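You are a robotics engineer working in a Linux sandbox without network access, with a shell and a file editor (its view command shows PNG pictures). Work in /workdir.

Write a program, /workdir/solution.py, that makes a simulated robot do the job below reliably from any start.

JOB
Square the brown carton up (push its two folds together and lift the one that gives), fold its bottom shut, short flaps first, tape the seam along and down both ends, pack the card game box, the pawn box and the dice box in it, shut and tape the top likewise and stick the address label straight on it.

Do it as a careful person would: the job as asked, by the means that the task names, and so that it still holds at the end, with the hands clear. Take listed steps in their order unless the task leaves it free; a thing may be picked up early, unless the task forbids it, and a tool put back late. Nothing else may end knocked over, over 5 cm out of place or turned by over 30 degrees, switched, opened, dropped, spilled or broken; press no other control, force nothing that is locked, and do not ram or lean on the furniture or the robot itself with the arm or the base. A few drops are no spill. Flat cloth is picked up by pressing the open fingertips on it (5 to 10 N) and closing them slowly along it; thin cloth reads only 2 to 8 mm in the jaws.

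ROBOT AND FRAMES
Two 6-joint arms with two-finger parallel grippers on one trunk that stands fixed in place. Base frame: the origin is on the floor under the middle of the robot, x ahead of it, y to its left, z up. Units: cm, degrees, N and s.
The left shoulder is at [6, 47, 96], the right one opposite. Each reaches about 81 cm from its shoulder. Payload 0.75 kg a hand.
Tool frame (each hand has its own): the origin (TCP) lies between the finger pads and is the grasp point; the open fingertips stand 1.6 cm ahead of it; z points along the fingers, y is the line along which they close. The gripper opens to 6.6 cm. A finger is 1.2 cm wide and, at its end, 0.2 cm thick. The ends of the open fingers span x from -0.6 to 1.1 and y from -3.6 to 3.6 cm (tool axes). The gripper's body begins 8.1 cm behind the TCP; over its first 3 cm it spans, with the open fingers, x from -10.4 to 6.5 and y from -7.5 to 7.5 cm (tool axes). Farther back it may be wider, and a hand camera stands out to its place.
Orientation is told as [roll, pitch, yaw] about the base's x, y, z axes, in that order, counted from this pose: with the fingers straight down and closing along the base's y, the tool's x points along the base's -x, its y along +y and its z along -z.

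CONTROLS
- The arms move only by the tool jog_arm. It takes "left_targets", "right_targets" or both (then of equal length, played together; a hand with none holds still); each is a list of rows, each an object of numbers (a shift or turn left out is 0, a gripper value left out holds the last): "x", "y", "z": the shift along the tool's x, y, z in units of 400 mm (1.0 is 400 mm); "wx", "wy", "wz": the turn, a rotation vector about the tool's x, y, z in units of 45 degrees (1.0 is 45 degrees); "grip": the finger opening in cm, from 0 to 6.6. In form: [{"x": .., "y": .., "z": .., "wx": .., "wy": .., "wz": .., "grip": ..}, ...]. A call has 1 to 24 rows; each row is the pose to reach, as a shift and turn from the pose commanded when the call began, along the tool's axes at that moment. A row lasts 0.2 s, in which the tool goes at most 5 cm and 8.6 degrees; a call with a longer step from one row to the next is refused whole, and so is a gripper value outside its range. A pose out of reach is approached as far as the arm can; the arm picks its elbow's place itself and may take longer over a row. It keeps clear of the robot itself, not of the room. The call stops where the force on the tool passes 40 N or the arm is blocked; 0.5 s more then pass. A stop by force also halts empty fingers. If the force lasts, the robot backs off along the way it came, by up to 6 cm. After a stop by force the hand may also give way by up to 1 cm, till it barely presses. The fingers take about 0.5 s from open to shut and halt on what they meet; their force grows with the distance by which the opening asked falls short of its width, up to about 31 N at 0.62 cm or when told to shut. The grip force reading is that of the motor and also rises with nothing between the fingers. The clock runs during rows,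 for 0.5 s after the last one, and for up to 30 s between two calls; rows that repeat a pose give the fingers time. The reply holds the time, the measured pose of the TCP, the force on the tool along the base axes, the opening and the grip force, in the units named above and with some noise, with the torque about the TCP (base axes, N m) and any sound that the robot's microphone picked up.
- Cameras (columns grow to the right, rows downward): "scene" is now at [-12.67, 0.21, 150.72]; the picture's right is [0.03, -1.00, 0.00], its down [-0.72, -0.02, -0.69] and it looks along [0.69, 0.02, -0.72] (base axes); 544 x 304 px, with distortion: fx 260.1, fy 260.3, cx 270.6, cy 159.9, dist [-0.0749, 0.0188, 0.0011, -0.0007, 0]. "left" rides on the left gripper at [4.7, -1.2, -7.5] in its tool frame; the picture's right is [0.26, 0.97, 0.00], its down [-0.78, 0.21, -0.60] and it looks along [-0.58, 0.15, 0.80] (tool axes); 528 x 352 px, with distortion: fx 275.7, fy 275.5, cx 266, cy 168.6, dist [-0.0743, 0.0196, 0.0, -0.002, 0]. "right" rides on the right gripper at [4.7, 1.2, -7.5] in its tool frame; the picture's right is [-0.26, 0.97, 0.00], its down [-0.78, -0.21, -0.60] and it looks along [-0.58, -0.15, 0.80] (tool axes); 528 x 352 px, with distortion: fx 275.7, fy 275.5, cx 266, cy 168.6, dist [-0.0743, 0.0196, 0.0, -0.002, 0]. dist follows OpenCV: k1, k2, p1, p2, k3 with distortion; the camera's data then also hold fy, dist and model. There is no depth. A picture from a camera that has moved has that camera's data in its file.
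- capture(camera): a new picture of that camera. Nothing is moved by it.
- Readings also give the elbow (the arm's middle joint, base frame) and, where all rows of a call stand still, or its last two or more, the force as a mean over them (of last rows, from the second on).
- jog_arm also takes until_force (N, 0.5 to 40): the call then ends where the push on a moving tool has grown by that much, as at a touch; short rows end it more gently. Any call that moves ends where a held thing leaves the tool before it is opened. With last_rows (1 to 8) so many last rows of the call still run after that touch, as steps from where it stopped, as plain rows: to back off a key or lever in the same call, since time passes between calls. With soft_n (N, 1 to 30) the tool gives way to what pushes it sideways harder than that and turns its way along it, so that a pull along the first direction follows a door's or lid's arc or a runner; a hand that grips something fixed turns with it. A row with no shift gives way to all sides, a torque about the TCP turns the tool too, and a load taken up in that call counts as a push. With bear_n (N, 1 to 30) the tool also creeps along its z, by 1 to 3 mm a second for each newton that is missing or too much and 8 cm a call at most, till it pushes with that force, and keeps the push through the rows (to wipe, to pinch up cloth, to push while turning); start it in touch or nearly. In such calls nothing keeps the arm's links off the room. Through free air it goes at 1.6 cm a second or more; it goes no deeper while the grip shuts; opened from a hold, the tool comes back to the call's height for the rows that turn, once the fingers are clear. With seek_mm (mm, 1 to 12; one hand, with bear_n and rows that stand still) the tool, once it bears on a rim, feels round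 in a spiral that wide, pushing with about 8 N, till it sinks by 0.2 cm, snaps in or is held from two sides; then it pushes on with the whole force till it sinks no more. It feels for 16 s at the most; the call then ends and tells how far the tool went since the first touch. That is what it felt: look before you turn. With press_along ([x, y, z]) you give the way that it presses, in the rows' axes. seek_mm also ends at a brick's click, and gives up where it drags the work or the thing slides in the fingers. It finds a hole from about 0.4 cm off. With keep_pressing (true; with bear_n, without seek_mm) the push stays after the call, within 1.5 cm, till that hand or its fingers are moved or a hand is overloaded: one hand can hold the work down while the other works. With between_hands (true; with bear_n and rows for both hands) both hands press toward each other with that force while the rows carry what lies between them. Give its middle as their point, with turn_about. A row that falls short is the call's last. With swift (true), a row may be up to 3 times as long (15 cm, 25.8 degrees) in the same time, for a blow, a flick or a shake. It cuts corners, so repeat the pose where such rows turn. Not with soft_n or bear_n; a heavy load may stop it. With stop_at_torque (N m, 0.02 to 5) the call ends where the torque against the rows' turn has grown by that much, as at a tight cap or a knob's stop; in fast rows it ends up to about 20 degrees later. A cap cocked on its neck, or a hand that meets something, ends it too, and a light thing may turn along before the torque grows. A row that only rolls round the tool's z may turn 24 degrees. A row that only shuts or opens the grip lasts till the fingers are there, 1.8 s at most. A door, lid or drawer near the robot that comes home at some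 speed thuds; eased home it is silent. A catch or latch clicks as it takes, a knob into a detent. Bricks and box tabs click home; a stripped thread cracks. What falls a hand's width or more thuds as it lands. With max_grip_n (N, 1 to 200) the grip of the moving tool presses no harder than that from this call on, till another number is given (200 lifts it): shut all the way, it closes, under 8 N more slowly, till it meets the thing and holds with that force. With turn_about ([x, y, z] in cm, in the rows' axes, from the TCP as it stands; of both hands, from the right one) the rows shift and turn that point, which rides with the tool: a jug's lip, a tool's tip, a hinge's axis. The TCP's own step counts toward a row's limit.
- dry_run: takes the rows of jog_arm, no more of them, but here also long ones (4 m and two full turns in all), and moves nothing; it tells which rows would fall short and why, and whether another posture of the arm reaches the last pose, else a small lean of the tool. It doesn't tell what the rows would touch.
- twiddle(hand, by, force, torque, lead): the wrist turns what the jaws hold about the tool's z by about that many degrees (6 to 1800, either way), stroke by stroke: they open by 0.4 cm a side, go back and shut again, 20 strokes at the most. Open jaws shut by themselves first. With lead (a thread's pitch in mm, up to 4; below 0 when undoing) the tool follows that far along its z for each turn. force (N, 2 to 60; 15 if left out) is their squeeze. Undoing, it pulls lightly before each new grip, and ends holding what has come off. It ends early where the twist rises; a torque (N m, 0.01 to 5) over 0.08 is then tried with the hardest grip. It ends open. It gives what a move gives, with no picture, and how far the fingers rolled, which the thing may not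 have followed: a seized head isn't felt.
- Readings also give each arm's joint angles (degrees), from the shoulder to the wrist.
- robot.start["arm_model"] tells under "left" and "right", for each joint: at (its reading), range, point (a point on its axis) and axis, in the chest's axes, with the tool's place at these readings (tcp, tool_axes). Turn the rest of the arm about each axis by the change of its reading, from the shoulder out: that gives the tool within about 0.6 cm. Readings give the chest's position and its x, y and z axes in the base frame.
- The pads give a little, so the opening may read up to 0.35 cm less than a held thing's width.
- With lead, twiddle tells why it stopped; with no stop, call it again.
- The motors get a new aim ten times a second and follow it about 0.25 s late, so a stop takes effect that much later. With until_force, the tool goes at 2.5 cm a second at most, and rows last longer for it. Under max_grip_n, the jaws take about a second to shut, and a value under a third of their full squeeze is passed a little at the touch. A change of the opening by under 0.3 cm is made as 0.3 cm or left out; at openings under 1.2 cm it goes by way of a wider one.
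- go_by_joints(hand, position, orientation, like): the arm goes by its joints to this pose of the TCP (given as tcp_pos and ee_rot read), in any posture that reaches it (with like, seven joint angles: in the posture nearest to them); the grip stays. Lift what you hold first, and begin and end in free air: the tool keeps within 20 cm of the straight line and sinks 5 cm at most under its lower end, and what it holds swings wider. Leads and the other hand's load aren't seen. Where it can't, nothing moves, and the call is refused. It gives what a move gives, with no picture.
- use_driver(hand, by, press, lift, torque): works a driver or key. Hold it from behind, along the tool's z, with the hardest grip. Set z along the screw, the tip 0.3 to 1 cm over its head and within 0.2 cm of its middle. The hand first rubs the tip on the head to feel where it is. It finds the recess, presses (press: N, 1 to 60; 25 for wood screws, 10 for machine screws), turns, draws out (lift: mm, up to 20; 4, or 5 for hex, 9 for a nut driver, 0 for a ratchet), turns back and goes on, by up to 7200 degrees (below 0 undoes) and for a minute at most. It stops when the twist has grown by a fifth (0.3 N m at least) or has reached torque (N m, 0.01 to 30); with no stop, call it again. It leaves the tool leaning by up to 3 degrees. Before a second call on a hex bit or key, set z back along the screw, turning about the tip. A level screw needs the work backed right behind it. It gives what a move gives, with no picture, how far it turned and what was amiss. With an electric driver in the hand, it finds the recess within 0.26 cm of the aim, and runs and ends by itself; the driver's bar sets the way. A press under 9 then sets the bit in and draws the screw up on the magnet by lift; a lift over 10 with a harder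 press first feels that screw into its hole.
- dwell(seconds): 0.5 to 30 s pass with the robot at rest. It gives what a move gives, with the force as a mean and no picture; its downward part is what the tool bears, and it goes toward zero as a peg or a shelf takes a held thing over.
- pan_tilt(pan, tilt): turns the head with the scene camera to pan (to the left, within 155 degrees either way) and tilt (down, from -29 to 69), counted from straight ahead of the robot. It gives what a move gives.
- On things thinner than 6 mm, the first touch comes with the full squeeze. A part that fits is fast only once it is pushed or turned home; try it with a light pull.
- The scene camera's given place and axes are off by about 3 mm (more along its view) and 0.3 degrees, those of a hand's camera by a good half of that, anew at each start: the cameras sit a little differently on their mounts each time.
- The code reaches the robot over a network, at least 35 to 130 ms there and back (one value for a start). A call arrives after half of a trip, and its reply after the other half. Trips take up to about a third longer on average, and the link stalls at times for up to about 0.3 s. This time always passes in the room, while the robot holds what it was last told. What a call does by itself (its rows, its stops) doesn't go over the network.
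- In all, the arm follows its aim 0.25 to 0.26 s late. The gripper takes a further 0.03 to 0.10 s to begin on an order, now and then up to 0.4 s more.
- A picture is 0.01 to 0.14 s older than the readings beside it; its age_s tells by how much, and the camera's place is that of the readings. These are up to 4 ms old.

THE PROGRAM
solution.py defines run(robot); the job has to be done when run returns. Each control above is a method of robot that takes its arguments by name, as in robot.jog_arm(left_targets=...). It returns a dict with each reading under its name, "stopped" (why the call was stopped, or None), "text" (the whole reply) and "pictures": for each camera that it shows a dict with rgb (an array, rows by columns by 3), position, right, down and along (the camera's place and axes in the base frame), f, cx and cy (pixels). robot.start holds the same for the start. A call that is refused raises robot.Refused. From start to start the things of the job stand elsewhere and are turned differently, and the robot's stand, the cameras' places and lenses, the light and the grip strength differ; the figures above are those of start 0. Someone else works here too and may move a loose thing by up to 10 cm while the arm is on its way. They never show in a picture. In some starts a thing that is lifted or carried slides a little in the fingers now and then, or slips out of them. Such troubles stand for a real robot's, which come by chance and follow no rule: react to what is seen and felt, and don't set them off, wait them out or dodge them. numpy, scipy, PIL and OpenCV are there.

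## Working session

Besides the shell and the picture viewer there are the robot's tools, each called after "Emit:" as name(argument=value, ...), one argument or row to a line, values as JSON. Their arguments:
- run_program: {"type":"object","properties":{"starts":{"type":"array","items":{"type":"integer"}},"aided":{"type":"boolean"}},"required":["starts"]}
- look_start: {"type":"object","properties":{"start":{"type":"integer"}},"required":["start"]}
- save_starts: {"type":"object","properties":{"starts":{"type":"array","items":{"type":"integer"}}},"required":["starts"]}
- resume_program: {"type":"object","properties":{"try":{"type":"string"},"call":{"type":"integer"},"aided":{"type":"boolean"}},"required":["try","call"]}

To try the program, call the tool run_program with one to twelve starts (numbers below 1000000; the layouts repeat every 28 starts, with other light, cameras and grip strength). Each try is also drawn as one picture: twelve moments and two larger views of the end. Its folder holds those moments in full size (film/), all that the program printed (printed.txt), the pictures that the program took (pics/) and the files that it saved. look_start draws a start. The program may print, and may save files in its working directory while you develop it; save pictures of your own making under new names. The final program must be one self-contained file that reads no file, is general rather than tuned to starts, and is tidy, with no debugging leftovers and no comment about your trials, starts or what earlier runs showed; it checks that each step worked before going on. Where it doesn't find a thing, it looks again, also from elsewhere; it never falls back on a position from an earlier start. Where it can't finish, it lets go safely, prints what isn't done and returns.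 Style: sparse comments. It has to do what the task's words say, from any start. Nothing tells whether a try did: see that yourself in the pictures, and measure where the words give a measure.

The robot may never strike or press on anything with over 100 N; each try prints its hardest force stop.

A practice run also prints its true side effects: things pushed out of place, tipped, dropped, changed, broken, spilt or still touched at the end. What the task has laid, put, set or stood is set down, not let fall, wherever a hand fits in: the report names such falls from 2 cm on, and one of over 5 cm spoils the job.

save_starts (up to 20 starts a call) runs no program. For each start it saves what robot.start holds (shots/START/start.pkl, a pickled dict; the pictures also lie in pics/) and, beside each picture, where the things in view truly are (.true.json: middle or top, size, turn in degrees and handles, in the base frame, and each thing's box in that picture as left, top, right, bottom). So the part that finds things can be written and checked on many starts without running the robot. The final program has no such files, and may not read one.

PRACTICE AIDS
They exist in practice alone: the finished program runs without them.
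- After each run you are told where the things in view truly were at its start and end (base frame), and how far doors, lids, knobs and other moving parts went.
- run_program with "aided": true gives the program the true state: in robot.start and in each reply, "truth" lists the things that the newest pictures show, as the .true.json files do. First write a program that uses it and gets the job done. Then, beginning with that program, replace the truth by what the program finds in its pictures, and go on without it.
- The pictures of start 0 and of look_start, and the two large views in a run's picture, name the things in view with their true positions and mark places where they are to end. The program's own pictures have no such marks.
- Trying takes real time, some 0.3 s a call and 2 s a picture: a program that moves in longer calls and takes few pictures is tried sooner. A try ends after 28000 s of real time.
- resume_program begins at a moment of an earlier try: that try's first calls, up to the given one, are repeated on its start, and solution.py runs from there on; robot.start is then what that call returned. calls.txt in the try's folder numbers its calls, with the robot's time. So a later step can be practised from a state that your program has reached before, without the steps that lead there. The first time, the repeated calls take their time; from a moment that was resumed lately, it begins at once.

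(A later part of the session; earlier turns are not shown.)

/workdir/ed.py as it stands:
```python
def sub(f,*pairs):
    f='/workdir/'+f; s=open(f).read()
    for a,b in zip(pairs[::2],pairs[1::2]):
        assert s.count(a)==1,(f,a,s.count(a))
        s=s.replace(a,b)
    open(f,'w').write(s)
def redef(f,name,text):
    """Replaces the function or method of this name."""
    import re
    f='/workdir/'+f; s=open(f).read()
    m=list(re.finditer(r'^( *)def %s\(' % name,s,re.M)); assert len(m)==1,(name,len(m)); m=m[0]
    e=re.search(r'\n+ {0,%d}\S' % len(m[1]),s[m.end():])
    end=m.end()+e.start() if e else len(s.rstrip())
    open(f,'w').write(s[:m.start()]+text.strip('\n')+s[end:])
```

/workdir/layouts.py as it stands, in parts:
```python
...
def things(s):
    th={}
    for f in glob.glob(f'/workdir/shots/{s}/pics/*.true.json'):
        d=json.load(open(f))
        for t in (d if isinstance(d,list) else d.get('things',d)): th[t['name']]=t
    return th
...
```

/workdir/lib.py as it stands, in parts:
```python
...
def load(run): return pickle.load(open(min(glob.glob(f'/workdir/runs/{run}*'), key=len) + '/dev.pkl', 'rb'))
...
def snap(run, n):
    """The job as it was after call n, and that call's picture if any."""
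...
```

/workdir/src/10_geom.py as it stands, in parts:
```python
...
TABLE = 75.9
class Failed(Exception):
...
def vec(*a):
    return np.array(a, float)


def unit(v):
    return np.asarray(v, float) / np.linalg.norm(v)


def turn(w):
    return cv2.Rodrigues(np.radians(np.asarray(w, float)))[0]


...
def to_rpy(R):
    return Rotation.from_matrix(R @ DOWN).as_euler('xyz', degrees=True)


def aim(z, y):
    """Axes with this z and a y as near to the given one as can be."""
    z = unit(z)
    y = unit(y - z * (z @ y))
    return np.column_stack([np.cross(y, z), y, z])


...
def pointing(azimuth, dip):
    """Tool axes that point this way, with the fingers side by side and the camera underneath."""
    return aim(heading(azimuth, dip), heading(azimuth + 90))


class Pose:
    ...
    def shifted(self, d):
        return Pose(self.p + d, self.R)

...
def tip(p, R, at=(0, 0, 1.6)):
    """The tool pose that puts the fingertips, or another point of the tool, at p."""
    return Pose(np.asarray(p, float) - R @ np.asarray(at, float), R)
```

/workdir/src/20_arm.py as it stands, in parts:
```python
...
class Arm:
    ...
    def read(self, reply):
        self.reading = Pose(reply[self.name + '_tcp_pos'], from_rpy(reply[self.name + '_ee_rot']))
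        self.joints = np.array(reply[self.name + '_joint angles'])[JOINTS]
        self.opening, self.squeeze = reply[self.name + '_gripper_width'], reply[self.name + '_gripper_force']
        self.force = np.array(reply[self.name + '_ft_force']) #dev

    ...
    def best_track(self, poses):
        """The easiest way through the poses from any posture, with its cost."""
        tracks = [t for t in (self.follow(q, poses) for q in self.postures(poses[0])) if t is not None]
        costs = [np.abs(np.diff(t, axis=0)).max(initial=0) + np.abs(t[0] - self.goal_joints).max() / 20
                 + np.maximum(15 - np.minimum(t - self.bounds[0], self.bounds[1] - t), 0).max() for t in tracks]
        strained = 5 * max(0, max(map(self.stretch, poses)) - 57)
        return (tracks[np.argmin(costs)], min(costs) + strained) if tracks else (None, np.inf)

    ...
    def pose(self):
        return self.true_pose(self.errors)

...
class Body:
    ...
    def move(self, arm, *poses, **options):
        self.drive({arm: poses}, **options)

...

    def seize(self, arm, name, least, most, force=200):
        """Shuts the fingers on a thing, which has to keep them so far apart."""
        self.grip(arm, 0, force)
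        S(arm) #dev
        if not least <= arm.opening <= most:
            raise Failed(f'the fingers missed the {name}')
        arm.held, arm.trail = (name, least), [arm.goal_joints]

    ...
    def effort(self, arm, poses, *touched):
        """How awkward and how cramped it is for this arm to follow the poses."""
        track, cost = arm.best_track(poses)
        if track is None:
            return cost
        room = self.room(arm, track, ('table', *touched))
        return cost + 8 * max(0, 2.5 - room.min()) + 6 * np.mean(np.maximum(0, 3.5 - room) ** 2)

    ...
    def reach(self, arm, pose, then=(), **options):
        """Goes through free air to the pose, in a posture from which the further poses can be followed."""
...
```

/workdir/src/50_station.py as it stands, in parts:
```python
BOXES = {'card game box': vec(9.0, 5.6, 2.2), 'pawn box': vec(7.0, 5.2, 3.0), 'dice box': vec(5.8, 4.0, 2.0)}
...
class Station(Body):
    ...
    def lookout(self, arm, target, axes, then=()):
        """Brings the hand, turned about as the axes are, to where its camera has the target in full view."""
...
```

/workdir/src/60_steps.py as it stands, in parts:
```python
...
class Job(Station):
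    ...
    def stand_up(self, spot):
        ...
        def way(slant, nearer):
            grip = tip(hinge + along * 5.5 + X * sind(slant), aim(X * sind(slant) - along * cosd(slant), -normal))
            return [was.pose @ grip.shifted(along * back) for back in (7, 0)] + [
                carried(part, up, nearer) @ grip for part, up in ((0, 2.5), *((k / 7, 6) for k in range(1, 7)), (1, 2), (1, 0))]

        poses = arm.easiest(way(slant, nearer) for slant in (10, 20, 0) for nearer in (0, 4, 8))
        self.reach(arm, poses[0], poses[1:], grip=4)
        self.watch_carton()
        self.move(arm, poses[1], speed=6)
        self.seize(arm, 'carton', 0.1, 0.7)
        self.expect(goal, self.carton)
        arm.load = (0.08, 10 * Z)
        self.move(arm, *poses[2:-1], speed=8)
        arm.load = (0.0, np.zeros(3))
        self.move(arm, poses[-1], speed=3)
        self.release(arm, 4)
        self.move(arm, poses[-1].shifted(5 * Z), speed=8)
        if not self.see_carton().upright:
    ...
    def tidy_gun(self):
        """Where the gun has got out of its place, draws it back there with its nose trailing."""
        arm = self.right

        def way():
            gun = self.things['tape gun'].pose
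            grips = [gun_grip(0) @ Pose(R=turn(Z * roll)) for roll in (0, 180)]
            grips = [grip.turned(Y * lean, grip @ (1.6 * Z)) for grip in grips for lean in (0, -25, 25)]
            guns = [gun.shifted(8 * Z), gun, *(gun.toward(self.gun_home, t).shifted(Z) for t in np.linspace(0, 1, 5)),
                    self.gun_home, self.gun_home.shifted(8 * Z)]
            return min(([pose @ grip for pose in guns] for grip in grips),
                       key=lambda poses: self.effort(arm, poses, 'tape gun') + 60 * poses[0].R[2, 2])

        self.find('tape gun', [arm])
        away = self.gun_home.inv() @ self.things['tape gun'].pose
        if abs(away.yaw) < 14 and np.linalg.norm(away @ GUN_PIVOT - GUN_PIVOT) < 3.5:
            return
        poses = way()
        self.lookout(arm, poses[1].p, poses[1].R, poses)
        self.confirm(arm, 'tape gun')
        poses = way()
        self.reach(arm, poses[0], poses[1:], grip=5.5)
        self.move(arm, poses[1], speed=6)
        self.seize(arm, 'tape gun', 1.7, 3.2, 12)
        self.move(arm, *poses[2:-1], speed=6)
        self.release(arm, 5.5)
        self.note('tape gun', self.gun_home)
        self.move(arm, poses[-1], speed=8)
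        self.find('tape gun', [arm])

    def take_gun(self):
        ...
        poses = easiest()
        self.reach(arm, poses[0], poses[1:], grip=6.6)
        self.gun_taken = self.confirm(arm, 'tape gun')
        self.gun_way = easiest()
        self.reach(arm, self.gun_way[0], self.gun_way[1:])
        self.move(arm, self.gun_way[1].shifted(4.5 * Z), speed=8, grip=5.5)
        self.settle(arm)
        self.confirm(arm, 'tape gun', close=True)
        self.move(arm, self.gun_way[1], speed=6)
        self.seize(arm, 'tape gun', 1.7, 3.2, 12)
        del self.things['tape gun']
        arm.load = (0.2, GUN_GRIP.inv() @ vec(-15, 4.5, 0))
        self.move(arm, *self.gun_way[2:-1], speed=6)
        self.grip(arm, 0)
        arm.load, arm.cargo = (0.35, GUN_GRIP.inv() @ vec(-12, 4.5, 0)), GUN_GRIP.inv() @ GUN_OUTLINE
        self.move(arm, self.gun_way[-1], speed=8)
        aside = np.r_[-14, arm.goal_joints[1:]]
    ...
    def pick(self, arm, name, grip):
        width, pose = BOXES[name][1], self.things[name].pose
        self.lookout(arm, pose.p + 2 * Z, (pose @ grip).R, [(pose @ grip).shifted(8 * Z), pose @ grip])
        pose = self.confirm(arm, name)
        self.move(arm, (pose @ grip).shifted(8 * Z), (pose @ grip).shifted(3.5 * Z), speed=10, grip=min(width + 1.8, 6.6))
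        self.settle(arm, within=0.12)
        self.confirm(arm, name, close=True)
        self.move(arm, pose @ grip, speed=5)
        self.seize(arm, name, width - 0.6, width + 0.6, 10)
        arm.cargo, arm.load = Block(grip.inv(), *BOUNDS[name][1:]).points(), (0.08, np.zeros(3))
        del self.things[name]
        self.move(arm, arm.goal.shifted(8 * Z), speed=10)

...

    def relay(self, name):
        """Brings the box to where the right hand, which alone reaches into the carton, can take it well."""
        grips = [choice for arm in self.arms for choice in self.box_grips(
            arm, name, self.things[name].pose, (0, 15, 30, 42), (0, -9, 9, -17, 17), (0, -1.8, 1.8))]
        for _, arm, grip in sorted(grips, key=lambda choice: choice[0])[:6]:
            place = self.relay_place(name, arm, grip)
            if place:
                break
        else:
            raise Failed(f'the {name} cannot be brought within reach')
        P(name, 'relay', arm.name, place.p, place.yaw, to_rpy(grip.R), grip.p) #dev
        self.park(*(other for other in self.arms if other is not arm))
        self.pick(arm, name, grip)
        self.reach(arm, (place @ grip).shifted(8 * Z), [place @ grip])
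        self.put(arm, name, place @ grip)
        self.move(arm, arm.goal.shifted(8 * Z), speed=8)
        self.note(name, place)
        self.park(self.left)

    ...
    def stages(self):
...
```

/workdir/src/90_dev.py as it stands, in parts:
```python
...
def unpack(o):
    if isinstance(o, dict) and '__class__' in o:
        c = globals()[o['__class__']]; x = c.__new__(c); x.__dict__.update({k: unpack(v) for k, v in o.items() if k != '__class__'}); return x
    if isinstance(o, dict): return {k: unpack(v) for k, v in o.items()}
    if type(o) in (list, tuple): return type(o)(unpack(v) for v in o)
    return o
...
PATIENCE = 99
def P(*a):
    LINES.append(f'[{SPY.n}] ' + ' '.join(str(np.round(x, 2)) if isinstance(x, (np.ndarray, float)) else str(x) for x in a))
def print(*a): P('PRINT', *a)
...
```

```bash
cd /workdir && python3 - <<'E'
exec(open('ed.py').read())
sub('src/20_arm.py', '''    def seize(self, arm''', '''    def lower(self, arm, name, pose):
        """Lowers the open fingers around a thing."""
        self.move(arm, pose, speed=5)
        if arm.pose.p[2] > pose.p[2] + 0.9:
            raise Failed(f'a finger has landed on the {name}')

    def seize(self, arm''')
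sub('src/60_steps.py', "        self.move(arm, poses[1], speed=6)\n        self.seize(arm, 'tape gun'", "        self.lower(arm, 'tape gun', poses[1])\n        self.seize(arm, 'tape gun'",
 "self.move(arm, self.gun_way[1], speed=6)", "self.lower(arm, 'tape gun', self.gun_way[1])",
 "self.move(arm, pose @ grip, speed=5)", "self.lower(arm, name, pose @ grip)",
 "            raise Failed(f'the {name} cannot be brought within reach')", "            self.draw_nearer(name)\n            raise Failed(f'the {name} was out of reach')",
 "    def relay(self, name):", '''    def draw_nearer(self, name):
        """Drags a box that no hand can grip toward the robot, with the fingertips pressed on its top."""
        top = self.things[name].pose.p + Z * BOXES[name][2]
        pull = 8 * unit(vec(35, 8, top[2]) - top)
        ways = [(arm, [tip(top + shift, pointing(-arm.side * azimuth, dip)) for shift in (6 * Z, 0, pull, pull + 6 * Z)])
                for arm in self.arms for azimuth in (10, 40, 70) for dip in (45, 60, 75)]
        arm, poses = min(ways, key=lambda way: self.effort(*way, name))
        P('draw', arm.name, to_rpy(poses[0].R)) #dev
        self.reach(arm, poses[0], poses[1:], grip=0)
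        self.move(arm, poses[1], speed=5)
        self.move(arm, *poses[1:3], speed=4, push={arm: -4 * Z})
        self.move(arm, poses[3], speed=8)

    def relay(self, name):''')
E
cat > tmp/t.py <<'E'
from lib import *
import glob
out=[]
for run in sorted(r.split('/')[-1] for r in glob.glob('runs/07[2-5]*')):
    d=load(run); log={e['n']:e for e in d['log']}
    for e in d['log']:
        if 'seize' in e['fn'] and 'pick' in e['fn']:
            n=e['n']; old=unpack(pickle.loads(d['snaps'][n-1])); new=unpack(pickle.loads(d['snaps'][n]))
            s=min(('left','right'),key=lambda s:old[s].pose.p[2]); a=old[s]
            name=min((k for k in BOXES if k in old['things']),key=lambda k:np.linalg.norm(old['things'][k].pose.p-a.pose.p))
            y=unit(a.pose.R[:,1]*(1,1,0))
            if name not in e['truth'] or name not in log[n-1]['truth']: continue
            true=-(np.subtract(e['truth'][name]['centre'],log[n-1]['truth'][name]['centre'])-(new[s].pose.p-a.pose.p))@y
            out.append((true,(old['things'][name].pose.p-a.pose@(1.6*Z))@y,(a.goal.p-a.pose.p)@y, s=='left'))
    load.cache_clear()
o=np.array(out); o=o[np.abs(o[:,0])<1.5]
for m in (0,1):
    p=o[o[:,3]==m]; print(len(p),'true',p[:,0].mean().round(2),p[:,0].std().round(2),np.abs(p[:,0]).max().round(2),'minus close',(p[:,0]-p[:,1]).mean().round(2),(p[:,0]-p[:,1]).std().round(2),'minus goal',(p[:,0]-p[:,2]).std().round(2))
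E
python3 -c "exec(open('tmp/t.py').read())"
```

```text
46 true 0.02 0.14 0.26 minus close -0.01 0.06 minus goal 0.08
37 true -0.04 0.11 0.36 minus close -0.01 0.08 minus goal 0.1
```

```bash
cd /workdir && cat > exp/x.py <<'E'
HELP = False; PATIENCE = 4
def experiment(j):
    j.stages()['packing the pawn box']()
    P('ALL DONE')
E
NODRY=1 ./mk exp/x.py "075_start28:283 075_start28:269" 0
```

```text
(no output)
```

Emit:
resume_program(
  try="075_start28",
  call=283,
  aided=true,
)

```text
start 28: the program ran to its end; ended at 584 s after 54 calls; force stops 0; side effects: none; picture: runs/076_start28/film.png
truly, at the start (base frame, cm): card game box middle [38.0, 9.3, 77.0], turned -94.0 degrees; brown carton inside top [42.0, -8.8, 84.2], turned -97.0 degrees; pawn box middle [53.7, 5.5, 77.4], turned -16.0 degrees; dice box middle [33.9, 17.3, 76.9], turned -115.0 degrees; address label middle [60.5, 16.8, 83.4], turned -97.0 degrees; brown carton back bottom flap middle [35.6, -24.2, 77.0], turned to 0.0 degrees (shut 90.0, open 0.0); brown carton left bottom flap middle [38.1, -5.3, 76.7], turned to 0.0 degrees (shut 90.0, open 0.0); brown carton front bottom flap middle [37.4, -8.3, 76.1], turned to 0.0 degrees (shut 90.0, open 0.0); brown carton back wall middle [44.6, -25.2, 77.0], turned to 178.0 degrees (shut 90.0, open 0.0); brown carton left wall middle [46.8, -6.3, 76.7], turned to 2.0 degrees (shut 90.0, open 0.0); packing board middle [47.5, -17.5, 75.4], turned -97.0 degrees; label feeder middle [63.1, 16.5, 79.6], turned -97.0 degrees; brown carton back top flap middle [53.7, -26.2, 77.0], turned to 0.0 degrees (shut 90.0, open 0.0); brown carton left top flap middle [55.5, -7.3, 76.7], turned to 0.0 degrees (shut 90.0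, open 0.0); brown carton front top flap middle [55.5, -10.4, 76.1], turned to 0.0 degrees (shut 90.0, open 0.0)
truly, at the end (base frame, cm): brown carton middle [35.1, -25.2, 81.1], turned 91.0 degrees; card game box middle [48.1, -25.3, 77.7], turned -174.0 degrees; pawn box middle [41.5, -25.6, 78.1], turned 1.0 degrees; dice box middle [33.9, 17.3, 76.9], turned -115.0 degrees; address label middle [60.5, 16.8, 83.4], turned -97.0 degrees; brown carton left top flap middle [43.6, -36.5, 89.9], turned to -0.0 degrees (shut 90.0, open 0.0); brown carton front top flap middle [35.0, -25.2, 90.3], turned to -1.4 degrees (shut 90.0, open 0.0); brown carton left wall middle [43.6, -36.5, 81.1], turned to 92.1 degrees (shut 90.0, open 0.0); blue tape gun middle [44.0, -48.8, 78.8], turned 3.0 degrees; brown carton left bottom flap middle [43.6, -32.5, 76.5], turned to 90.0 degrees (shut 90.0, open 0.0); brown carton back top flap middle [51.6, -25.5, 90.3], turned to -1.4 degrees (shut 90.0, open 0.0); brown carton front bottom flap middle [39.2, -25.1, 76.1], turned to 90.2 degrees (shut 90.0, open 0.0)
truly, parts that move: brown carton back bottom flap turns from 90 (shut) to 0 (open) degrees: 0 at the start, -2.3 to 90.5 on the way, 90.3 at the end; brown carton left bottom flap turns from 90 (shut) to 0 (open) degrees: 0 at the start, 0 to 160.6 on the way, 90 at the end; brown carton front bottom flap turns from 90 (shut) to 0 (open) degrees: 0 at the start, 0 to 90.4 on the way, 90.2 at the end; brown carton back wall turns from 90 (shut) to 0 (open) degrees: 178 at the start, 45 to 178 on the way, 87.9 at the end; brown carton left wall turns from 90 (shut) to 0 (open) degrees: 2 at the start, 2 to 135 on the way, 92.1 at the end; brown carton back top flap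 turns from 90 (shut) to 0 (open) degrees: 0 at the start, -1.5 to 2.2 on the way, -1.4 at the end; brown carton left top flap turns from 90 (shut) to 0 (open) degrees: 0 at the start, 0 to 0 on the way, -0 at the end; brown carton front top flap turns from 90 (shut) to 0 (open) degrees: 0 at the start, -3.3 to 1.7 on the way, -1.4 at the end
```

Emit:
resume_program(
  try="075_start28",
  call=269,
  aided=true,
)

```text
start 28: the program ran to its end; ended at 540 s after 43 calls; force stops 0; side effects: none; picture: runs/077_start28/film.png
truly, at the start (base frame, cm): card game box middle [38.0, 9.3, 77.0], turned -94.0 degrees; brown carton inside top [42.0, -8.8, 84.2], turned -97.0 degrees; pawn box middle [53.7, 5.5, 77.4], turned -16.0 degrees; dice box middle [33.9, 17.3, 76.9], turned -115.0 degrees; address label middle [60.5, 16.8, 83.4], turned -97.0 degrees; brown carton back bottom flap middle [35.6, -24.2, 77.0], turned to 0.0 degrees (shut 90.0, open 0.0); brown carton left bottom flap middle [38.1, -5.3, 76.7], turned to 0.0 degrees (shut 90.0, open 0.0); brown carton front bottom flap middle [37.4, -8.3, 76.1], turned to 0.0 degrees (shut 90.0, open 0.0); brown carton back wall middle [44.6, -25.2, 77.0], turned to 178.0 degrees (shut 90.0, open 0.0); brown carton left wall middle [46.8, -6.3, 76.7], turned to 2.0 degrees (shut 90.0, open 0.0); packing board middle [47.5, -17.5, 75.4], turned -97.0 degrees; label feeder middle [63.1, 16.5, 79.6], turned -97.0 degrees; brown carton back top flap middle [53.7, -26.2, 77.0], turned to 0.0 degrees (shut 90.0, open 0.0); brown carton left top flap middle [55.5, -7.3, 76.7], turned to 0.0 degrees (shut 90.0, open 0.0); brown carton front top flap middle [55.5, -10.4, 76.1], turned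 to 0.0 degrees (shut 90.0, open 0.0)
truly, at the end (base frame, cm): brown carton middle [35.2, -25.1, 81.1], turned 90.0 degrees; card game box middle [48.2, -25.4, 77.7], turned -175.0 degrees; pawn box middle [41.5, -25.2, 78.1], turned 1.0 degrees; dice box middle [33.9, 17.3, 76.9], turned -115.0 degrees; address label middle [60.5, 16.8, 83.4], turned -97.0 degrees; brown carton left top flap middle [43.5, -36.6, 89.9], turned to -0.0 degrees (shut 90.0, open 0.0); brown carton front top flap middle [35.1, -25.1, 90.3], turned to -1.3 degrees (shut 90.0, open 0.0); brown carton left wall middle [43.5, -36.6, 81.1], turned to 92.1 degrees (shut 90.0, open 0.0); blue tape gun middle [44.0, -48.8, 78.8], turned 3.0 degrees; brown carton left bottom flap middle [43.6, -32.5, 76.5], turned to 90.0 degrees (shut 90.0, open 0.0); brown carton back top flap middle [51.7, -25.6, 90.3], turned to -1.4 degrees (shut 90.0, open 0.0); brown carton front bottom flap middle [39.3, -25.1, 76.1], turned to 90.2 degrees (shut 90.0, open 0.0)
truly, parts that move: brown carton back bottom flap turns from 90 (shut) to 0 (open) degrees: 0 at the start, -2.3 to 90.5 on the way, 90.3 at the end; brown carton left bottom flap turns from 90 (shut) to 0 (open) degrees: 0 at the start, 0 to 160.6 on the way, 90 at the end; brown carton front bottom flap turns from 90 (shut) to 0 (open) degrees: 0 at the start, 0 to 90.4 on the way, 90.2 at the end; brown carton back wall turns from 90 (shut) to 0 (open) degrees: 178 at the start, 45 to 178 on the way, 87.9 at the end; brown carton left wall turns from 90 (shut) to 0 (open) degrees: 2 at the start, 2 to 135 on the way, 92.1 at the end; brown carton back top flap turns from 90 (shut) to 0 (open) degrees: 0 at the start, -1.7 to 2.2 on the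 way, -1.4 at the end; brown carton left top flap turns from 90 (shut) to 0 (open) degrees: 0 at the start, 0 to 0 on the way, -0 at the end; brown carton front top flap turns from 90 (shut) to 0 (open) degrees: 0 at the start, -4.3 to 1.7 on the way, -1.3 at the end
```

```bash
cd /workdir && ls runs | tail -3; ./lg 076 | cut -c1-170; ./lg 077 | cut -c1-170
```

```text
075_start41
076_start28
077_start28

ls: cannot access 'runs/*076': No such file or directory
grep: /log.txt: No such file or directory
ls: cannot access 'runs/*077': No such file or directory
grep: /log.txt: No such file or directory
```

```bash
cd /workdir; ./lg 076_start28 | cut -c1-150; echo; ./lg 077_start28 | cut -c1-150
```

```text
runs/076_start28
[284] see pawn box q0.99 err [0.6 0] 0 
[284] draw left [0 -45 -10]
[288] PRINT the pawn box was out of reach; trying again
[288] at pack put_in relay
[293] see [43.3 -26 81.2] yaw -89.7 th 91.0 [0 0 0 0] q0.97 err [0.1 -0.1] -1.5 th-1 [0 0 1 1]
[294] see pawn box q0.98 err [0.6 -0] -2 
[294] pawn box relay left [34 0 75.9] 85.0 [17.56 -14.33 175.52] [0.39 0.45 2.89]
[297] see pawn box q0.85 err [0.1 -0.7] -2 
[300] see pawn box q0.60 err [0.2 -0] 0 
[302] l tip [55.1 3.2 77.1] miss [-0.4 0.1 -0.1 0.1 0 -0.2] F [-3.1 1.6 2.3] w 5.57
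[306] l tip [33.8 0 77.3] miss [0.3 0.2 -0.3 -0.2 0 -0] F [-1.8 2.9 5.6] w 5.4
[314] see pawn box q0.95 err [0.2 0.2] 0 
[318] see pawn box q0.79 err [0.1 0.1] 0 
[320] r tip [33.7 0.8 76.5] miss [-0 -0.1 0.3 -0.1 -0 -0.3] F [-1 -2 6.2] w 5.09
[326] see [43.2 -25.9 81.2] yaw -90.2 th 91.3 [0 0 0 0] q0.92 err [0.1 -0] -2.0 th-1 [0 0 1 1]
[329] r tip [41.6 -26 83.6] miss [0.2 -0.2 0.3 -0.1 -0.1 -0] F [0.6 0.3 2.5] w 5.09
[331] r tip [41.4 -25.9 78.1] miss [0.1 0.3 0.2 -0.2 -0.1 -0.1] F [0.2 0 1.8] w 5.09
[335] inside 1291
[335] boxes c [-0.2 5 1.8] 6/0 p [0.1 -1.6 2.2] 1/0
[337] see [43.6 -25.8 81.2] yaw -90.0 th 91.5 [0 0 0 0] q0.97 err [0.1 -0.1] -1.6 th-1 [0 0 1 1]
[337] ALL DONE
[337] real time 119.53

runs/077_start28
[270] pawn box relay left [34 0 75.9] -95.0 [17 0 -0] [-0 -0.47 2.79]
[272] see pawn box q0.82 err [0.1 -0.3] -1 
[276] see pawn box q0.77 err [0.1 -0] 0 
[278] l tip [53.9 4.9 77.1] miss [-0.2 0.1 0.1 0.1 0.1 -0.1] F [0.2 -0.3 1.5] w 5.59
[282] l tip [33.8 -0.1 77.2] miss [-0 0 -0.4 -0.2 -0.1 0] F [0.9 -2.1 0.5] w 5.57
[290] see pawn box q0.90 err [0.1 0.2] -1 
[294] see pawn box q0.80 err [0.1 0.2] 0 
[296] r tip [33.7 -0 76.6] miss [-0.2 0.2 -0.5 0.1 -0.3 -0.2] F [-2.4 -3.8 3.3] w 5.09
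[302] see [43.2 -25.9 81.2] yaw -90.1 th 91.4 [0 0 0 0] q0.92 err [0.1 -0] -1.9 th-1 [0 0 1 1]
[304] r tip [41.5 -25.7 83.4] miss [0.1 0.3 0.3 -0.1 0.1 -0.2] F [0 -0.4 1.8] w 5.09
[306] r tip [41.6 -25.6 78.1] miss [0.1 0.2 0.3 -0 0.1 -0.1] F [0.7 -0.9 1.2] w 5.09
[310] inside 1430
[310] boxes c [-0.1 5.2 1.8] 5/0 p [-0.2 -1.5 2.2] 1/0
[312] see [43.7 -25.9 81.2] yaw -91.1 th 91.5 [0 0 0 0] q0.97 err [0.1 -0.1] -1.8 th-1 [0 0 1 1]
[312] ALL DONE
[312] real time 92.9
```

```bash
cd /workdir && python3 -c "
from lib import *
d=load('076_start28')
for e in d['log']:
    if 284<=e['n']<=290:
        t=e['truth'].get('pawn box'); j,_=snap('076_start28',e['n']); print(e['n'],e['call'][:4],e.get('clock'),np.round(j.left.pose@(1.6*Z),1),np.round(j.left.goal@(1.6*Z),1),e.get('left_ft_force'),t and (t['centre'],t['yaw'],t['tilt']))
"
```

```text
284 capt None [ 24.   52.  106.8] [ 24.   52.  106.4] None ([58.8, 3.3, 77.4], -17.0, 0)
285 jog_ 510.6 [59.4  2.9 85.2] [59.4  3.  84.9] [-4.8, 6.9, 0.5] ([58.8, 3.3, 77.4], -17.0, 0)
286 jog_ 512.3 [59.5  2.8 79.5] [59.4  3.  78.9] [-6.7, 6.7, 5.8] ([59.0, 3.2, 77.4], -17.0, 0)
287 jog_ 515.3 [51.7  4.6 79.2] [51.6  4.6 78.9] [2.5, -4.7, -0.3] ([53.4, 4.7, 78.7], -16.0, 37)
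288 jog_ 516.9 [51.7  4.4 85.3] [51.6  4.6 84.9] [0.8, -1.5, -2.9] ([54.9, 4.3, 77.4], -16.0, 0)
289 capt None [51.7  4.4 85.3] [51.6  4.6 84.9] None ([54.9, 4.3, 77.4], -16.0, 0)
290 jog_ 520.5 [46.   5.5 93.4] [45.9  5.6 93.1] [3.7, -5.6, -1.7] ([54.9, 4.3, 77.4], -16.0, 0)
```

```bash
cd /workdir && python3 - <<'E'
exec(open('ed.py').read())
sub('src/60_steps.py', """        top = self.things[name].pose.p + Z * BOXES[name][2]
        pull = 8 * unit(vec(35, 8, top[2]) - top)
""", """        pull = 5 * unit(vec(35, 8, TABLE) - self.things[name].pose.p)
        top = self.things[name].pose.p + Z * BOXES[name][2] - unit(pull) * 0.35 * BOXES[name][1]
""")
E
NODRY=1 ./mk exp/x.py "075_start28:283 075_start28:269" 0
```

```text
(no output)
```

Emit:
resume_program(
  try="075_start28",
  call=283,
  aided=true,
)

```text
start 28: the program ran to its end; ended at 548 s after 30 calls; force stops 0; side effects: none; picture: runs/078_start28/film.png
truly, at the start (base frame, cm): card game box middle [38.0, 9.3, 77.0], turned -94.0 degrees; brown carton inside top [42.0, -8.8, 84.2], turned -97.0 degrees; pawn box middle [53.7, 5.5, 77.4], turned -16.0 degrees; dice box middle [33.9, 17.3, 76.9], turned -115.0 degrees; address label middle [60.5, 16.8, 83.4], turned -97.0 degrees; brown carton back bottom flap middle [35.6, -24.2, 77.0], turned to 0.0 degrees (shut 90.0, open 0.0); brown carton left bottom flap middle [38.1, -5.3, 76.7], turned to 0.0 degrees (shut 90.0, open 0.0); brown carton front bottom flap middle [37.4, -8.3, 76.1], turned to 0.0 degrees (shut 90.0, open 0.0); brown carton back wall middle [44.6, -25.2, 77.0], turned to 178.0 degrees (shut 90.0, open 0.0); brown carton left wall middle [46.8, -6.3, 76.7], turned to 2.0 degrees (shut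 90.0, open 0.0); packing board middle [47.5, -17.5, 75.4], turned -97.0 degrees; label feeder middle [63.1, 16.5, 79.6], turned -97.0 degrees; brown carton back top flap middle [53.7, -26.2, 77.0], turned to 0.0 degrees (shut 90.0, open 0.0); brown carton left top flap middle [55.5, -7.3, 76.7], turned to 0.0 degrees (shut 90.0, open 0.0); brown carton front top flap middle [55.5, -10.4, 76.1], turned to 0.0 degrees (shut 90.0, open 0.0)
truly, at the end (base frame, cm): brown carton middle [34.7, -25.3, 81.1], turned 91.0 degrees; card game box middle [47.7, -25.4, 77.7], turned -173.0 degrees; pawn box middle [54.6, 4.4, 77.4], turned -16.0 degrees; dice box middle [33.9, 17.3, 76.9], turned -115.0 degrees; address label middle [60.5, 16.8, 83.4], turned -97.0 degrees; brown carton left top flap middle [43.2, -36.6, 89.9], turned to -0.0 degrees (shut 90.0, open 0.0); brown carton front top flap middle [34.7, -25.3, 90.3], turned to -0.8 degrees (shut 90.0, open 0.0); brown carton left wall middle [43.2, -36.6, 81.1], turned to 92.1 degrees (shut 90.0, open 0.0); blue tape gun middle [44.0, -48.8, 78.8], turned 3.0 degrees; brown carton left bottom flap middle [43.2, -32.5, 76.5], turned to 90.0 degrees (shut 90.0, open 0.0); brown carton back top flap middle [51.2, -25.5, 90.3], turned to -1.3 degrees (shut 90.0, open 0.0)
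truly, parts that move: brown carton back bottom flap turns from 90 (shut) to 0 (open) degrees: 0 at the start, 0 to 0 on the way, 0 at the end; brown carton left bottom flap turns from 90 (shut) to 0 (open) degrees: 0 at the start, 0 to 90 on the way, 90 at the end; brown carton front bottom flap turns from 90 (shut) to 0 (open) degrees: 0 at the start, 0 to 0 on the way, 0 at the end; brown carton back wall turns from 90 (shut) to 0 (open) degrees: 178 at the start, 87.9 to 178 on the way, 87.9 at the end; brown carton left wall turns from 90 (shut) to 0 (open) degrees: 2 at the start, 2 to 92.1 on the way, 92.1 at the end; brown carton back top flap turns from 90 (shut) to 0 (open) degrees: 0 at the start, -1.3 to 0 on the way, -1.3 at the end; brown carton left top flap turns from 90 (shut) to 0 (open) degrees: 0 at the start, 0 to 0 on the way, -0 at the end; brown carton front top flap turns from 90 (shut) to 0 (open) degrees: 0 at the start, -0.8 to 0 on the way, -0.8 at the end
```

```bash
cd /workdir && python3 -c "
from lib import *
d=load('078_start28')
for e in d['log']:
    if 284<=e['n']<=290:
        t=e['truth'].get('pawn box'); j,_=snap('078_start28',e['n']); print(e['n'],e['call'][:4],e.get('clock'),np.round(j.left.pose@(1.6*Z),1),np.round(j.left.goal@(1.6*Z),1),e.get('left_ft_force'),t and (t['centre'],t['yaw'],t['tilt']))
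"; ./lg 078_start28 | grep "PRINT\|DONE\|draw"
```

```text
284 capt None [ 24.   52.  106.8] [ 24.   52.  106.4] None ([58.8, 3.3, 77.4], -17.0, 0)
285 jog_ 511.0 [61.4  2.5 85.3] [61.2  2.6 84.9] [-6.3, 8.5, 0.5] ([58.8, 3.3, 77.4], -17.0, 0)
286 jog_ 512.8 [61.2  2.5 79.5] [61.2  2.6 78.9] [-7.2, 7.4, 5.3] ([59.0, 3.2, 77.4], -17.0, 0)
287 jog_ 515.2 [56.8  3.8 79.5] [56.3  3.6 78.9] [5.9, -6.4, 1.3] ([54.7, 4.4, 77.4], -16.0, 0)
288 jog_ 516.6 [56.4  3.5 85.3] [56.3  3.6 84.9] [0.0, -0.4, -3.3] ([54.6, 4.4, 77.4], -16.0, 0)
289 capt None [56.4  3.5 85.3] [56.3  3.6 84.9] None ([54.6, 4.4, 77.4], -16.0, 0)
290 jog_ 520.2 [50.7  4.5 93.5] [50.7  4.6 93.1] [4.6, -6.2, -1.5] ([54.6, 4.4, 77.4], -16.0, 0)
[284] draw left [0 -45 -10]
[288] PRINT the pawn box was out of reach; trying again
[294] PRINT the left arm has no posture for the work at [54 -6 87]; trying again
[300] PRINT the left arm has no posture for the work at [54 -6 87]; trying again
[306] PRINT the left arm has no posture for the work at [54 -6 87]; trying again
[312] PRINT the left arm has no posture for the work at [54 -6 87]; trying again
```

```bash
cd /workdir && sed -n 1,149p src/20_arm.py
```

```text
JOINTS = [0, 1, 3, 4, 5, 6]
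MOST_STRETCH = 59.4
# Degrees by which a joint trails: by friction alone, and per kg m of load by friction and by giving way.
LAG = vec(0.17, 0.27, 0.25, 0.22, 0.18, 0.28)
LOAD_LAG = vec(0.0, 0.8, 0.7, 2.0, 1.0, 1.0)
SAG = vec(3.0, 1.35, 1.35, 4.0, 3.0, 4.0)
STIFFNESS = vec(1.05, 4.6, 4.0, 0.6, 1.1, 0.18)  # N m per degree
MOST_STRAIN = vec(3.0, 0.0, 0.0, 2.0, 1.2, 1.0)
# Joint offsets, then the camera's turn and shift on its mount, then the shift of the arm's foot.
CALIBRATION_SPREAD = np.r_[[2.5] * 6, [0.2] * 3, [0.2] * 3, 0.7, 0.7, 0.15]
# Corners of the gripper's rail, of the housing opposite its camera, and of that camera.
HAND = np.vstack([list(itertools.product(*sides)) for sides in (
    ((-2.5, 2.5), np.linspace(-7.6, 7.6, 7), (-10.3, -7.6)),
    ((-11.5, -9, -6.5), (-3, 0, 3), (-14, -9.5)),
    ((4.5, 6.4), (-2.5, 0, 2.5), (-9.5, -7.3)))])


def finger_points(opening, side, spare=0.0):
    return np.array([(x * (0.55 + 0.34 * back + spare), side * (opening / 2 + y), 1.6 - back + spare) for x in (-1, 1)
                     for back in (0, 1.3, 2.6, 4.4, 6.6) for y in (0.07 * back - spare, 0.2 + 0.39 * back + spare)])


def hand_points(opening):
    return np.vstack([HAND, finger_points(opening, -1)[1::2], finger_points(opening, 1)[1::2]])


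class Arm:
    """Kinematics of one arm, with what pictures of the board have told about its errors."""

    def __init__(self, name, start):
        model, chest = start['arm_model'][name], np.array(start['chest position'], float)
        self.name, self.side = name, 1 if name == 'left' else -1
        self.home = np.array(model['at'])[JOINTS]
        self.limits = np.array(model['range'])[JOINTS]
        self.points = np.array(model['point'])[JOINTS] + chest
        self.axes = np.array([unit(model['axis'][j]) for j in JOINTS])
        self.tool = Pose(model['tcp'] + chest, Rotation.from_matrix(np.array(model['tool_axes']).T).as_matrix())
        self.errors = np.zeros(len(CALIBRATION_SPREAD))
        self.doubt = np.diag(CALIBRATION_SPREAD ** 2)
        self.trim = np.zeros(6)
        self.read(start)
        self.mount = self.reading.inv() @ Camera(name, start['pictures'][name]).pose
        self.empty()
        self.restart()

    def empty(self):
        """Forgets what the hand held: its name and width, mass and middle, outline, and the way it came."""
        self.held, self.load, self.cargo, self.trail = None, (0.0, np.zeros(3)), np.zeros((0, 3)), []
        self.contact = Z

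    def read(self, reply):
        self.reading = Pose(reply[self.name + '_tcp_pos'], from_rpy(reply[self.name + '_ee_rot']))
        self.joints = np.array(reply[self.name + '_joint angles'])[JOINTS]
        self.opening, self.squeeze = reply[self.name + '_gripper_width'], reply[self.name + '_gripper_force']
        self.force = np.array(reply[self.name + '_ft_force']) #dev

    def restart(self, command=None):
        self.command, self.adrift = command or self.reading, command is None
        self.goal, self.goal_joints = self.pose, self.joints + self.errors[:6]
        self.lead, self.push, self.strain = np.zeros(6), np.zeros(3), np.zeros(6)

    def chain(self, q):
        R, t, points, axes = np.eye(3), np.zeros(3), [], []
        for point, axis, angle in zip(self.points, self.axes, q - self.home):
            points.append(R @ point + t)
            axes.append(R @ axis)
            step = turn(axis * angle)
            t, R = t + R @ (point - step @ point), R @ step
        return Pose(t, R) @ self.tool, np.array(points), np.array(axes)

    @property
    def bounds(self):
        return self.limits.T + self.errors[:6] + [[2], [-2]]

    def stretch(self, pose):
        """The distance from the shoulder to the wrist."""
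        return np.linalg.norm(pose @ (-20 * Z) - self.points[1] - self.errors[12:])

    def within_reach(self, pose):
        """The pose, leaned a little toward the shoulder where the arm is too short for it."""
        stretch, point = self.stretch(pose), pose @ self.contact
        if stretch < MOST_STRETCH:
            return pose
        axis = np.cross(pose @ (-20 * Z) - point, self.points[1] - point) / stretch
        return pose.turned(unit(axis) * min(10, np.degrees((stretch - MOST_STRETCH) / np.linalg.norm(axis))), point)

    def solve(self, pose, q, rounds=30, free_wrist=False):
        """True joint angles near q for this pose, and how far they miss it."""
        pose = self.within_reach(pose).shifted(-self.errors[12:])
        low, high = self.bounds + free_wrist * np.outer([-999, 999], [0, 0, 0, 1, 1, 1])
        for _ in range(rounds):
            now, points, axes = self.chain(q)
            miss = np.r_[pose.p - now.p, 20 * cv2.Rodrigues(pose.R @ now.R.T)[0].ravel()]
            if np.linalg.norm(miss) < 0.01:
                break
            J = np.vstack([np.cross(axes, now.p - points).T, 20 * axes.T])
            step = np.degrees(J.T @ np.linalg.solve(J @ J.T + 0.3 * np.eye(6), miss))
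            q = np.clip(q + step / max(1, np.abs(step).max() / 20), low, high)
        return q, np.linalg.norm(miss)

    def postures(self, pose):
        """The joint angles for this pose with the wrist bent either way."""
        if self.stretch(pose) > MOST_STRETCH + 4:
            return []
        wrist = pose @ (-20 * Z) - self.points[1]
        seed = vec(-self.side * np.degrees(np.arctan2(wrist[1], wrist[0])), 10, 90, 0, 60, 0)
        q, miss = self.solve(pose, seed, rounds=80, free_wrist=True)
        both = [wrap(q), wrap(q * [1, 1, 1, 1, -1, 1] + [0, 0, 0, 180, 0, 180])]
        return [q for q, miss in (self.solve(pose, q) for q in both) if miss < 0.3]

    def follow(self, q, poses):
        """Joint angles along straight legs through the poses; None if out of reach or if the wrist would whirl."""
        track = [q]
        for a, b in zip(poses, poses[1:]):
            gap = b.minus(a)
            count = int(max(np.linalg.norm(gap[:3]) / 8, np.linalg.norm(gap[3:]) / 3)) + 1
            for i in range(count):
                q, miss = self.solve(a.toward(b, (i + 1) / count), q)
                if miss > 0.5 or np.abs(q - track[-1]).max() > 25:
                    return None
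                track.append(q)
        return np.array(track)

    def best_track(self, poses):
        """The easiest way through the poses from any posture, with its cost."""
        tracks = [t for t in (self.follow(q, poses) for q in self.postures(poses[0])) if t is not None]
        costs = [np.abs(np.diff(t, axis=0)).max(initial=0) + np.abs(t[0] - self.goal_joints).max() / 20
                 + np.maximum(15 - np.minimum(t - self.bounds[0], self.bounds[1] - t), 0).max() for t in tracks]
        strained = 5 * max(0, max(map(self.stretch, poses)) - 57)
        return (tracks[np.argmin(costs)], min(costs) + strained) if tracks else (None, np.inf)

    def easiest(self, ways):
        return min(ways, key=lambda poses: self.best_track(poses)[1])

    def either_way(self, poses):
        """These poses or the same with the hand rolled half round."""
        return self.easiest([poses, [pose @ Pose(R=turn(180 * Z)) for pose in poses]])

    def hull(self, q):
        """Balls that cover the arm, the hand and what it holds: middles and radii."""
        tool, points, _ = self.chain(q)
        wrist = tool @ (-20 * Z)
        links = np.vstack([np.linspace(points[1], points[2], 5), np.linspace(points[2], wrist, 9),
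                           np.linspace(wrist, tool @ (-13 * Z), 3)])
        hand = tool @ np.vstack([hand_points(self.opening), self.cargo])
        return np.vstack([links, hand]) + self.errors[12:], np.r_[[3.8] * len(links), [0] * len(hand)]
```

```bash
cd /workdir && python3 - <<'E'
exec(open('ed.py').read())
redef('src/50_station.py', 'lookout', '''    def lookout(self, arm, target, then):
        """Brings the hand to where its camera has the target in full view, if it can, turned as for the poses to come."""
        for way, after in ((0, then), (0, []), (60, []), (-60, []), (180, [])):
            upright = turn(Z * way) @ aim(-Z, then[0].R[:, 1])
            poses = [tip(target, upright @ turn(-Y * tilt), arm.eye @ (distance * Z))
                     for tilt in (10, 0, -15, 25) for distance in (22, 27)]
            costs = [self.effort(arm, [pose, *after[:1]]) + arm.best_track([pose, *after])[1] / 2 + k
                     for k, pose in enumerate(poses)]
            if min(costs) < np.inf:
                break
        self.reach(arm, poses[np.argmin(costs)], after, grip=6.6)
''')
sub('src/60_steps.py', "self.lookout(arm, poses[1].p, poses[1].R, poses)", "self.lookout(arm, poses[1].p, poses)",
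 "self.lookout(arm, pose.p + 2 * Z, (pose @ grip).R, [", "self.lookout(arm, pose.p + 2 * Z, [",
 """        self.move(arm, (pose @ grip).shifted(8 * Z), (pose @ grip).shifted(3.5 * Z), speed=10, grip=min(width + 1.8, 6.6))
""", """        self.reach(arm, (pose @ grip).shifted(8 * Z), [pose @ grip], speed=12)
        self.move(arm, (pose @ grip).shifted(3.5 * Z), speed=10, grip=min(width + 1.8, 6.6))
""")
E
grep -n "lookout" src/*.py | cut -c1-140; NODRY=1 ./mk exp/x.py "075_start28:283 075_start28:269" 0
```

```text
src/50_station.py:143:    def lookout(self, arm, target, then):
src/60_steps.py:279:        self.lookout(arm, poses[1].p, poses)
src/60_steps.py:463:        self.lookout(arm, pose.p + 2 * Z, [(pose @ grip).shifted(8 * Z), pose @ grip])
```

Emit:
resume_program(
  try="075_start28",
  call=283,
  aided=true,
)

```text
start 28: the program ran to its end; ended at 586 s after 56 calls; force stops 0; side effects: none; picture: runs/079_start28/film.png
truly, at the start (base frame, cm): card game box middle [38.0, 9.3, 77.0], turned -94.0 degrees; brown carton inside top [42.0, -8.8, 84.2], turned -97.0 degrees; pawn box middle [53.7, 5.5, 77.4], turned -16.0 degrees; dice box middle [33.9, 17.3, 76.9], turned -115.0 degrees; address label middle [60.5, 16.8, 83.4], turned -97.0 degrees; brown carton back bottom flap middle [35.6, -24.2, 77.0], turned to 0.0 degrees (shut 90.0, open 0.0); brown carton left bottom flap middle [38.1, -5.3, 76.7], turned to 0.0 degrees (shut 90.0, open 0.0); brown carton front bottom flap middle [37.4, -8.3, 76.1], turned to 0.0 degrees (shut 90.0, open 0.0); brown carton back wall middle [44.6, -25.2, 77.0], turned to 178.0 degrees (shut 90.0, open 0.0); brown carton left wall middle [46.8, -6.3, 76.7], turned to 2.0 degrees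 (shut 90.0, open 0.0); packing board middle [47.5, -17.5, 75.4], turned -97.0 degrees; label feeder middle [63.1, 16.5, 79.6], turned -97.0 degrees; brown carton back top flap middle [53.7, -26.2, 77.0], turned to 0.0 degrees (shut 90.0, open 0.0); brown carton left top flap middle [55.5, -7.3, 76.7], turned to 0.0 degrees (shut 90.0, open 0.0); brown carton front top flap middle [55.5, -10.4, 76.1], turned to 0.0 degrees (shut 90.0, open 0.0)
truly, at the end (base frame, cm): brown carton middle [35.2, -25.2, 81.1], turned 91.0 degrees; card game box middle [48.2, -25.3, 77.7], turned -173.0 degrees; pawn box middle [41.6, -25.3, 78.1], turned 1.0 degrees; dice box middle [33.9, 17.3, 76.9], turned -115.0 degrees; address label middle [60.5, 16.8, 83.4], turned -97.0 degrees; brown carton left top flap middle [43.7, -36.5, 89.9], turned to -0.0 degrees (shut 90.0, open 0.0); brown carton front top flap middle [35.1, -25.2, 90.3], turned to -1.4 degrees (shut 90.0, open 0.0); brown carton left wall middle [43.7, -36.5, 81.1], turned to 92.1 degrees (shut 90.0, open 0.0); blue tape gun middle [44.0, -48.8, 78.8], turned 3.0 degrees; brown carton left bottom flap middle [43.7, -32.4, 76.5], turned to 90.0 degrees (shut 90.0, open 0.0); brown carton back top flap middle [51.7, -25.4, 90.3], turned to -1.4 degrees (shut 90.0, open 0.0)
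truly, parts that move: brown carton back bottom flap turns from 90 (shut) to 0 (open) degrees: 0 at the start, 0 to 90.3 on the way, 90.3 at the end; brown carton left bottom flap turns from 90 (shut) to 0 (open) degrees: 0 at the start, 0 to 90 on the way, 90 at the end; brown carton front bottom flap turns from 90 (shut) to 0 (open) degrees: 0 at the start, 0 to 90.2 on the way, 90.2 at the end; brown carton back wall turns from 90 (shut) to 0 (open) degrees: 178 at the start, 87.9 to 178 on the way, 87.9 at the end; brown carton left wall turns from 90 (shut) to 0 (open) degrees: 2 at the start, 2 to 92.1 on the way, 92.1 at the end; brown carton back top flap turns from 90 (shut) to 0 (open) degrees: 0 at the start, -1.8 to 0 on the way, -1.4 at the end; brown carton left top flap turns from 90 (shut) to 0 (open) degrees: 0 at the start, 0 to 0 on the way, -0 at the end; brown carton front top flap turns from 90 (shut) to 0 (open) degrees: 0 at the start, -3 to 0 on the way, -1.4 at the end
```

```bash
cd /workdir && ./lg 079_start28 | cut -c1-140 | head -16;  ./lg 079_start28 | tail -2
```

```text
runs/079_start28
[284] see pawn box q0.99 err [0.6 0] 0 
[284] draw left [0 -45 -10]
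[288] PRINT the pawn box was out of reach; trying again
[288] at pack put_in relay
[293] see [43.3 -26 81.2] yaw -89.8 th 90.8 [0 0 0 0] q0.97 err [0.1 -0.2] -1.6 th-1 [0 0 1 1]
[294] see pawn box q0.98 err [0.5 0.1] -1 
[294] pawn box relay left [34 0 75.9] 85.0 [-17 0 -0] [1.8 0.47 2.79]
[296] see pawn box q0.91 err [0.4 0.1] -1 
[300] see pawn box q0.52 err [0.2 0.1] -1 
[302] l tip [55.4 6 76.9] miss [0.1 -0.3 0.2 0 0 -0.3] F [3.1 -2.3 1.9] w 5.59
[306] l tip [34.1 1.7 77.2] miss [-0 -0.2 0 -0.1 -0.1 -0] F [0.2 0.6 1.6] w 5.57
[314] see pawn box q0.95 err [0.1 0.2] -1 
[319] see pawn box q0.80 err [0.1 0.1] 0 
[321] r tip [33.7 -0.3 76.3] miss [-0.3 0.3 0.1 -0.1 -0.2 -0.5] F [0.7 1.6 5.7] w 5.09
[327] see [43.3 -26 81.2] yaw -89.2 th 91.4 [0 0 0 0] q0.92 err [0.2 -0.1] -1.0 th-1 [0 0 1 1]
[339] ALL DONE
[339] real time 242.73
```

```bash
cd /workdir && cat > exp/full.py <<'E'
HELP = False; PATIENCE = 10
def experiment(j):
    for name, stage in j.stages().items(): stage()
    P('ALL DONE')
E
./mk exp/full.py && timeout 570 ./dryall 0 2 3 5 8 11 2>&1 | grep -v "^1[0-9][0-9] right\|finger finger fold_long" | tail -20
```

```text
== 0 shift 7.68 lean (0, 0) gun (0, 0) gun (0, 0) gun (0, 0) gun (0, 0) 
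== 2 shift 17.06 lean (0, 0) gun (0, 6) gun (0, 6) gun (0, 6) gun (0, 6) 
== 3 shift 6 lean (15, 0) gun (0, 0) gun (0, 0) gun (0, 0) gun (0, 0) 
== 5 shift 6 lean (30, 30) gun (0, 0) gun (0, 0) gun (0, 0) gun (0, 0) 
== 8 shift 6.99 lean (0, 5) gun (0, 0) gun (0, 0) gun (0, 0) gun (0, 0) 
== 11 shift 6 lean (0, 10) gun (0, 0) gun (0, 0) gun (0, 0) gun (0, 0) 
```

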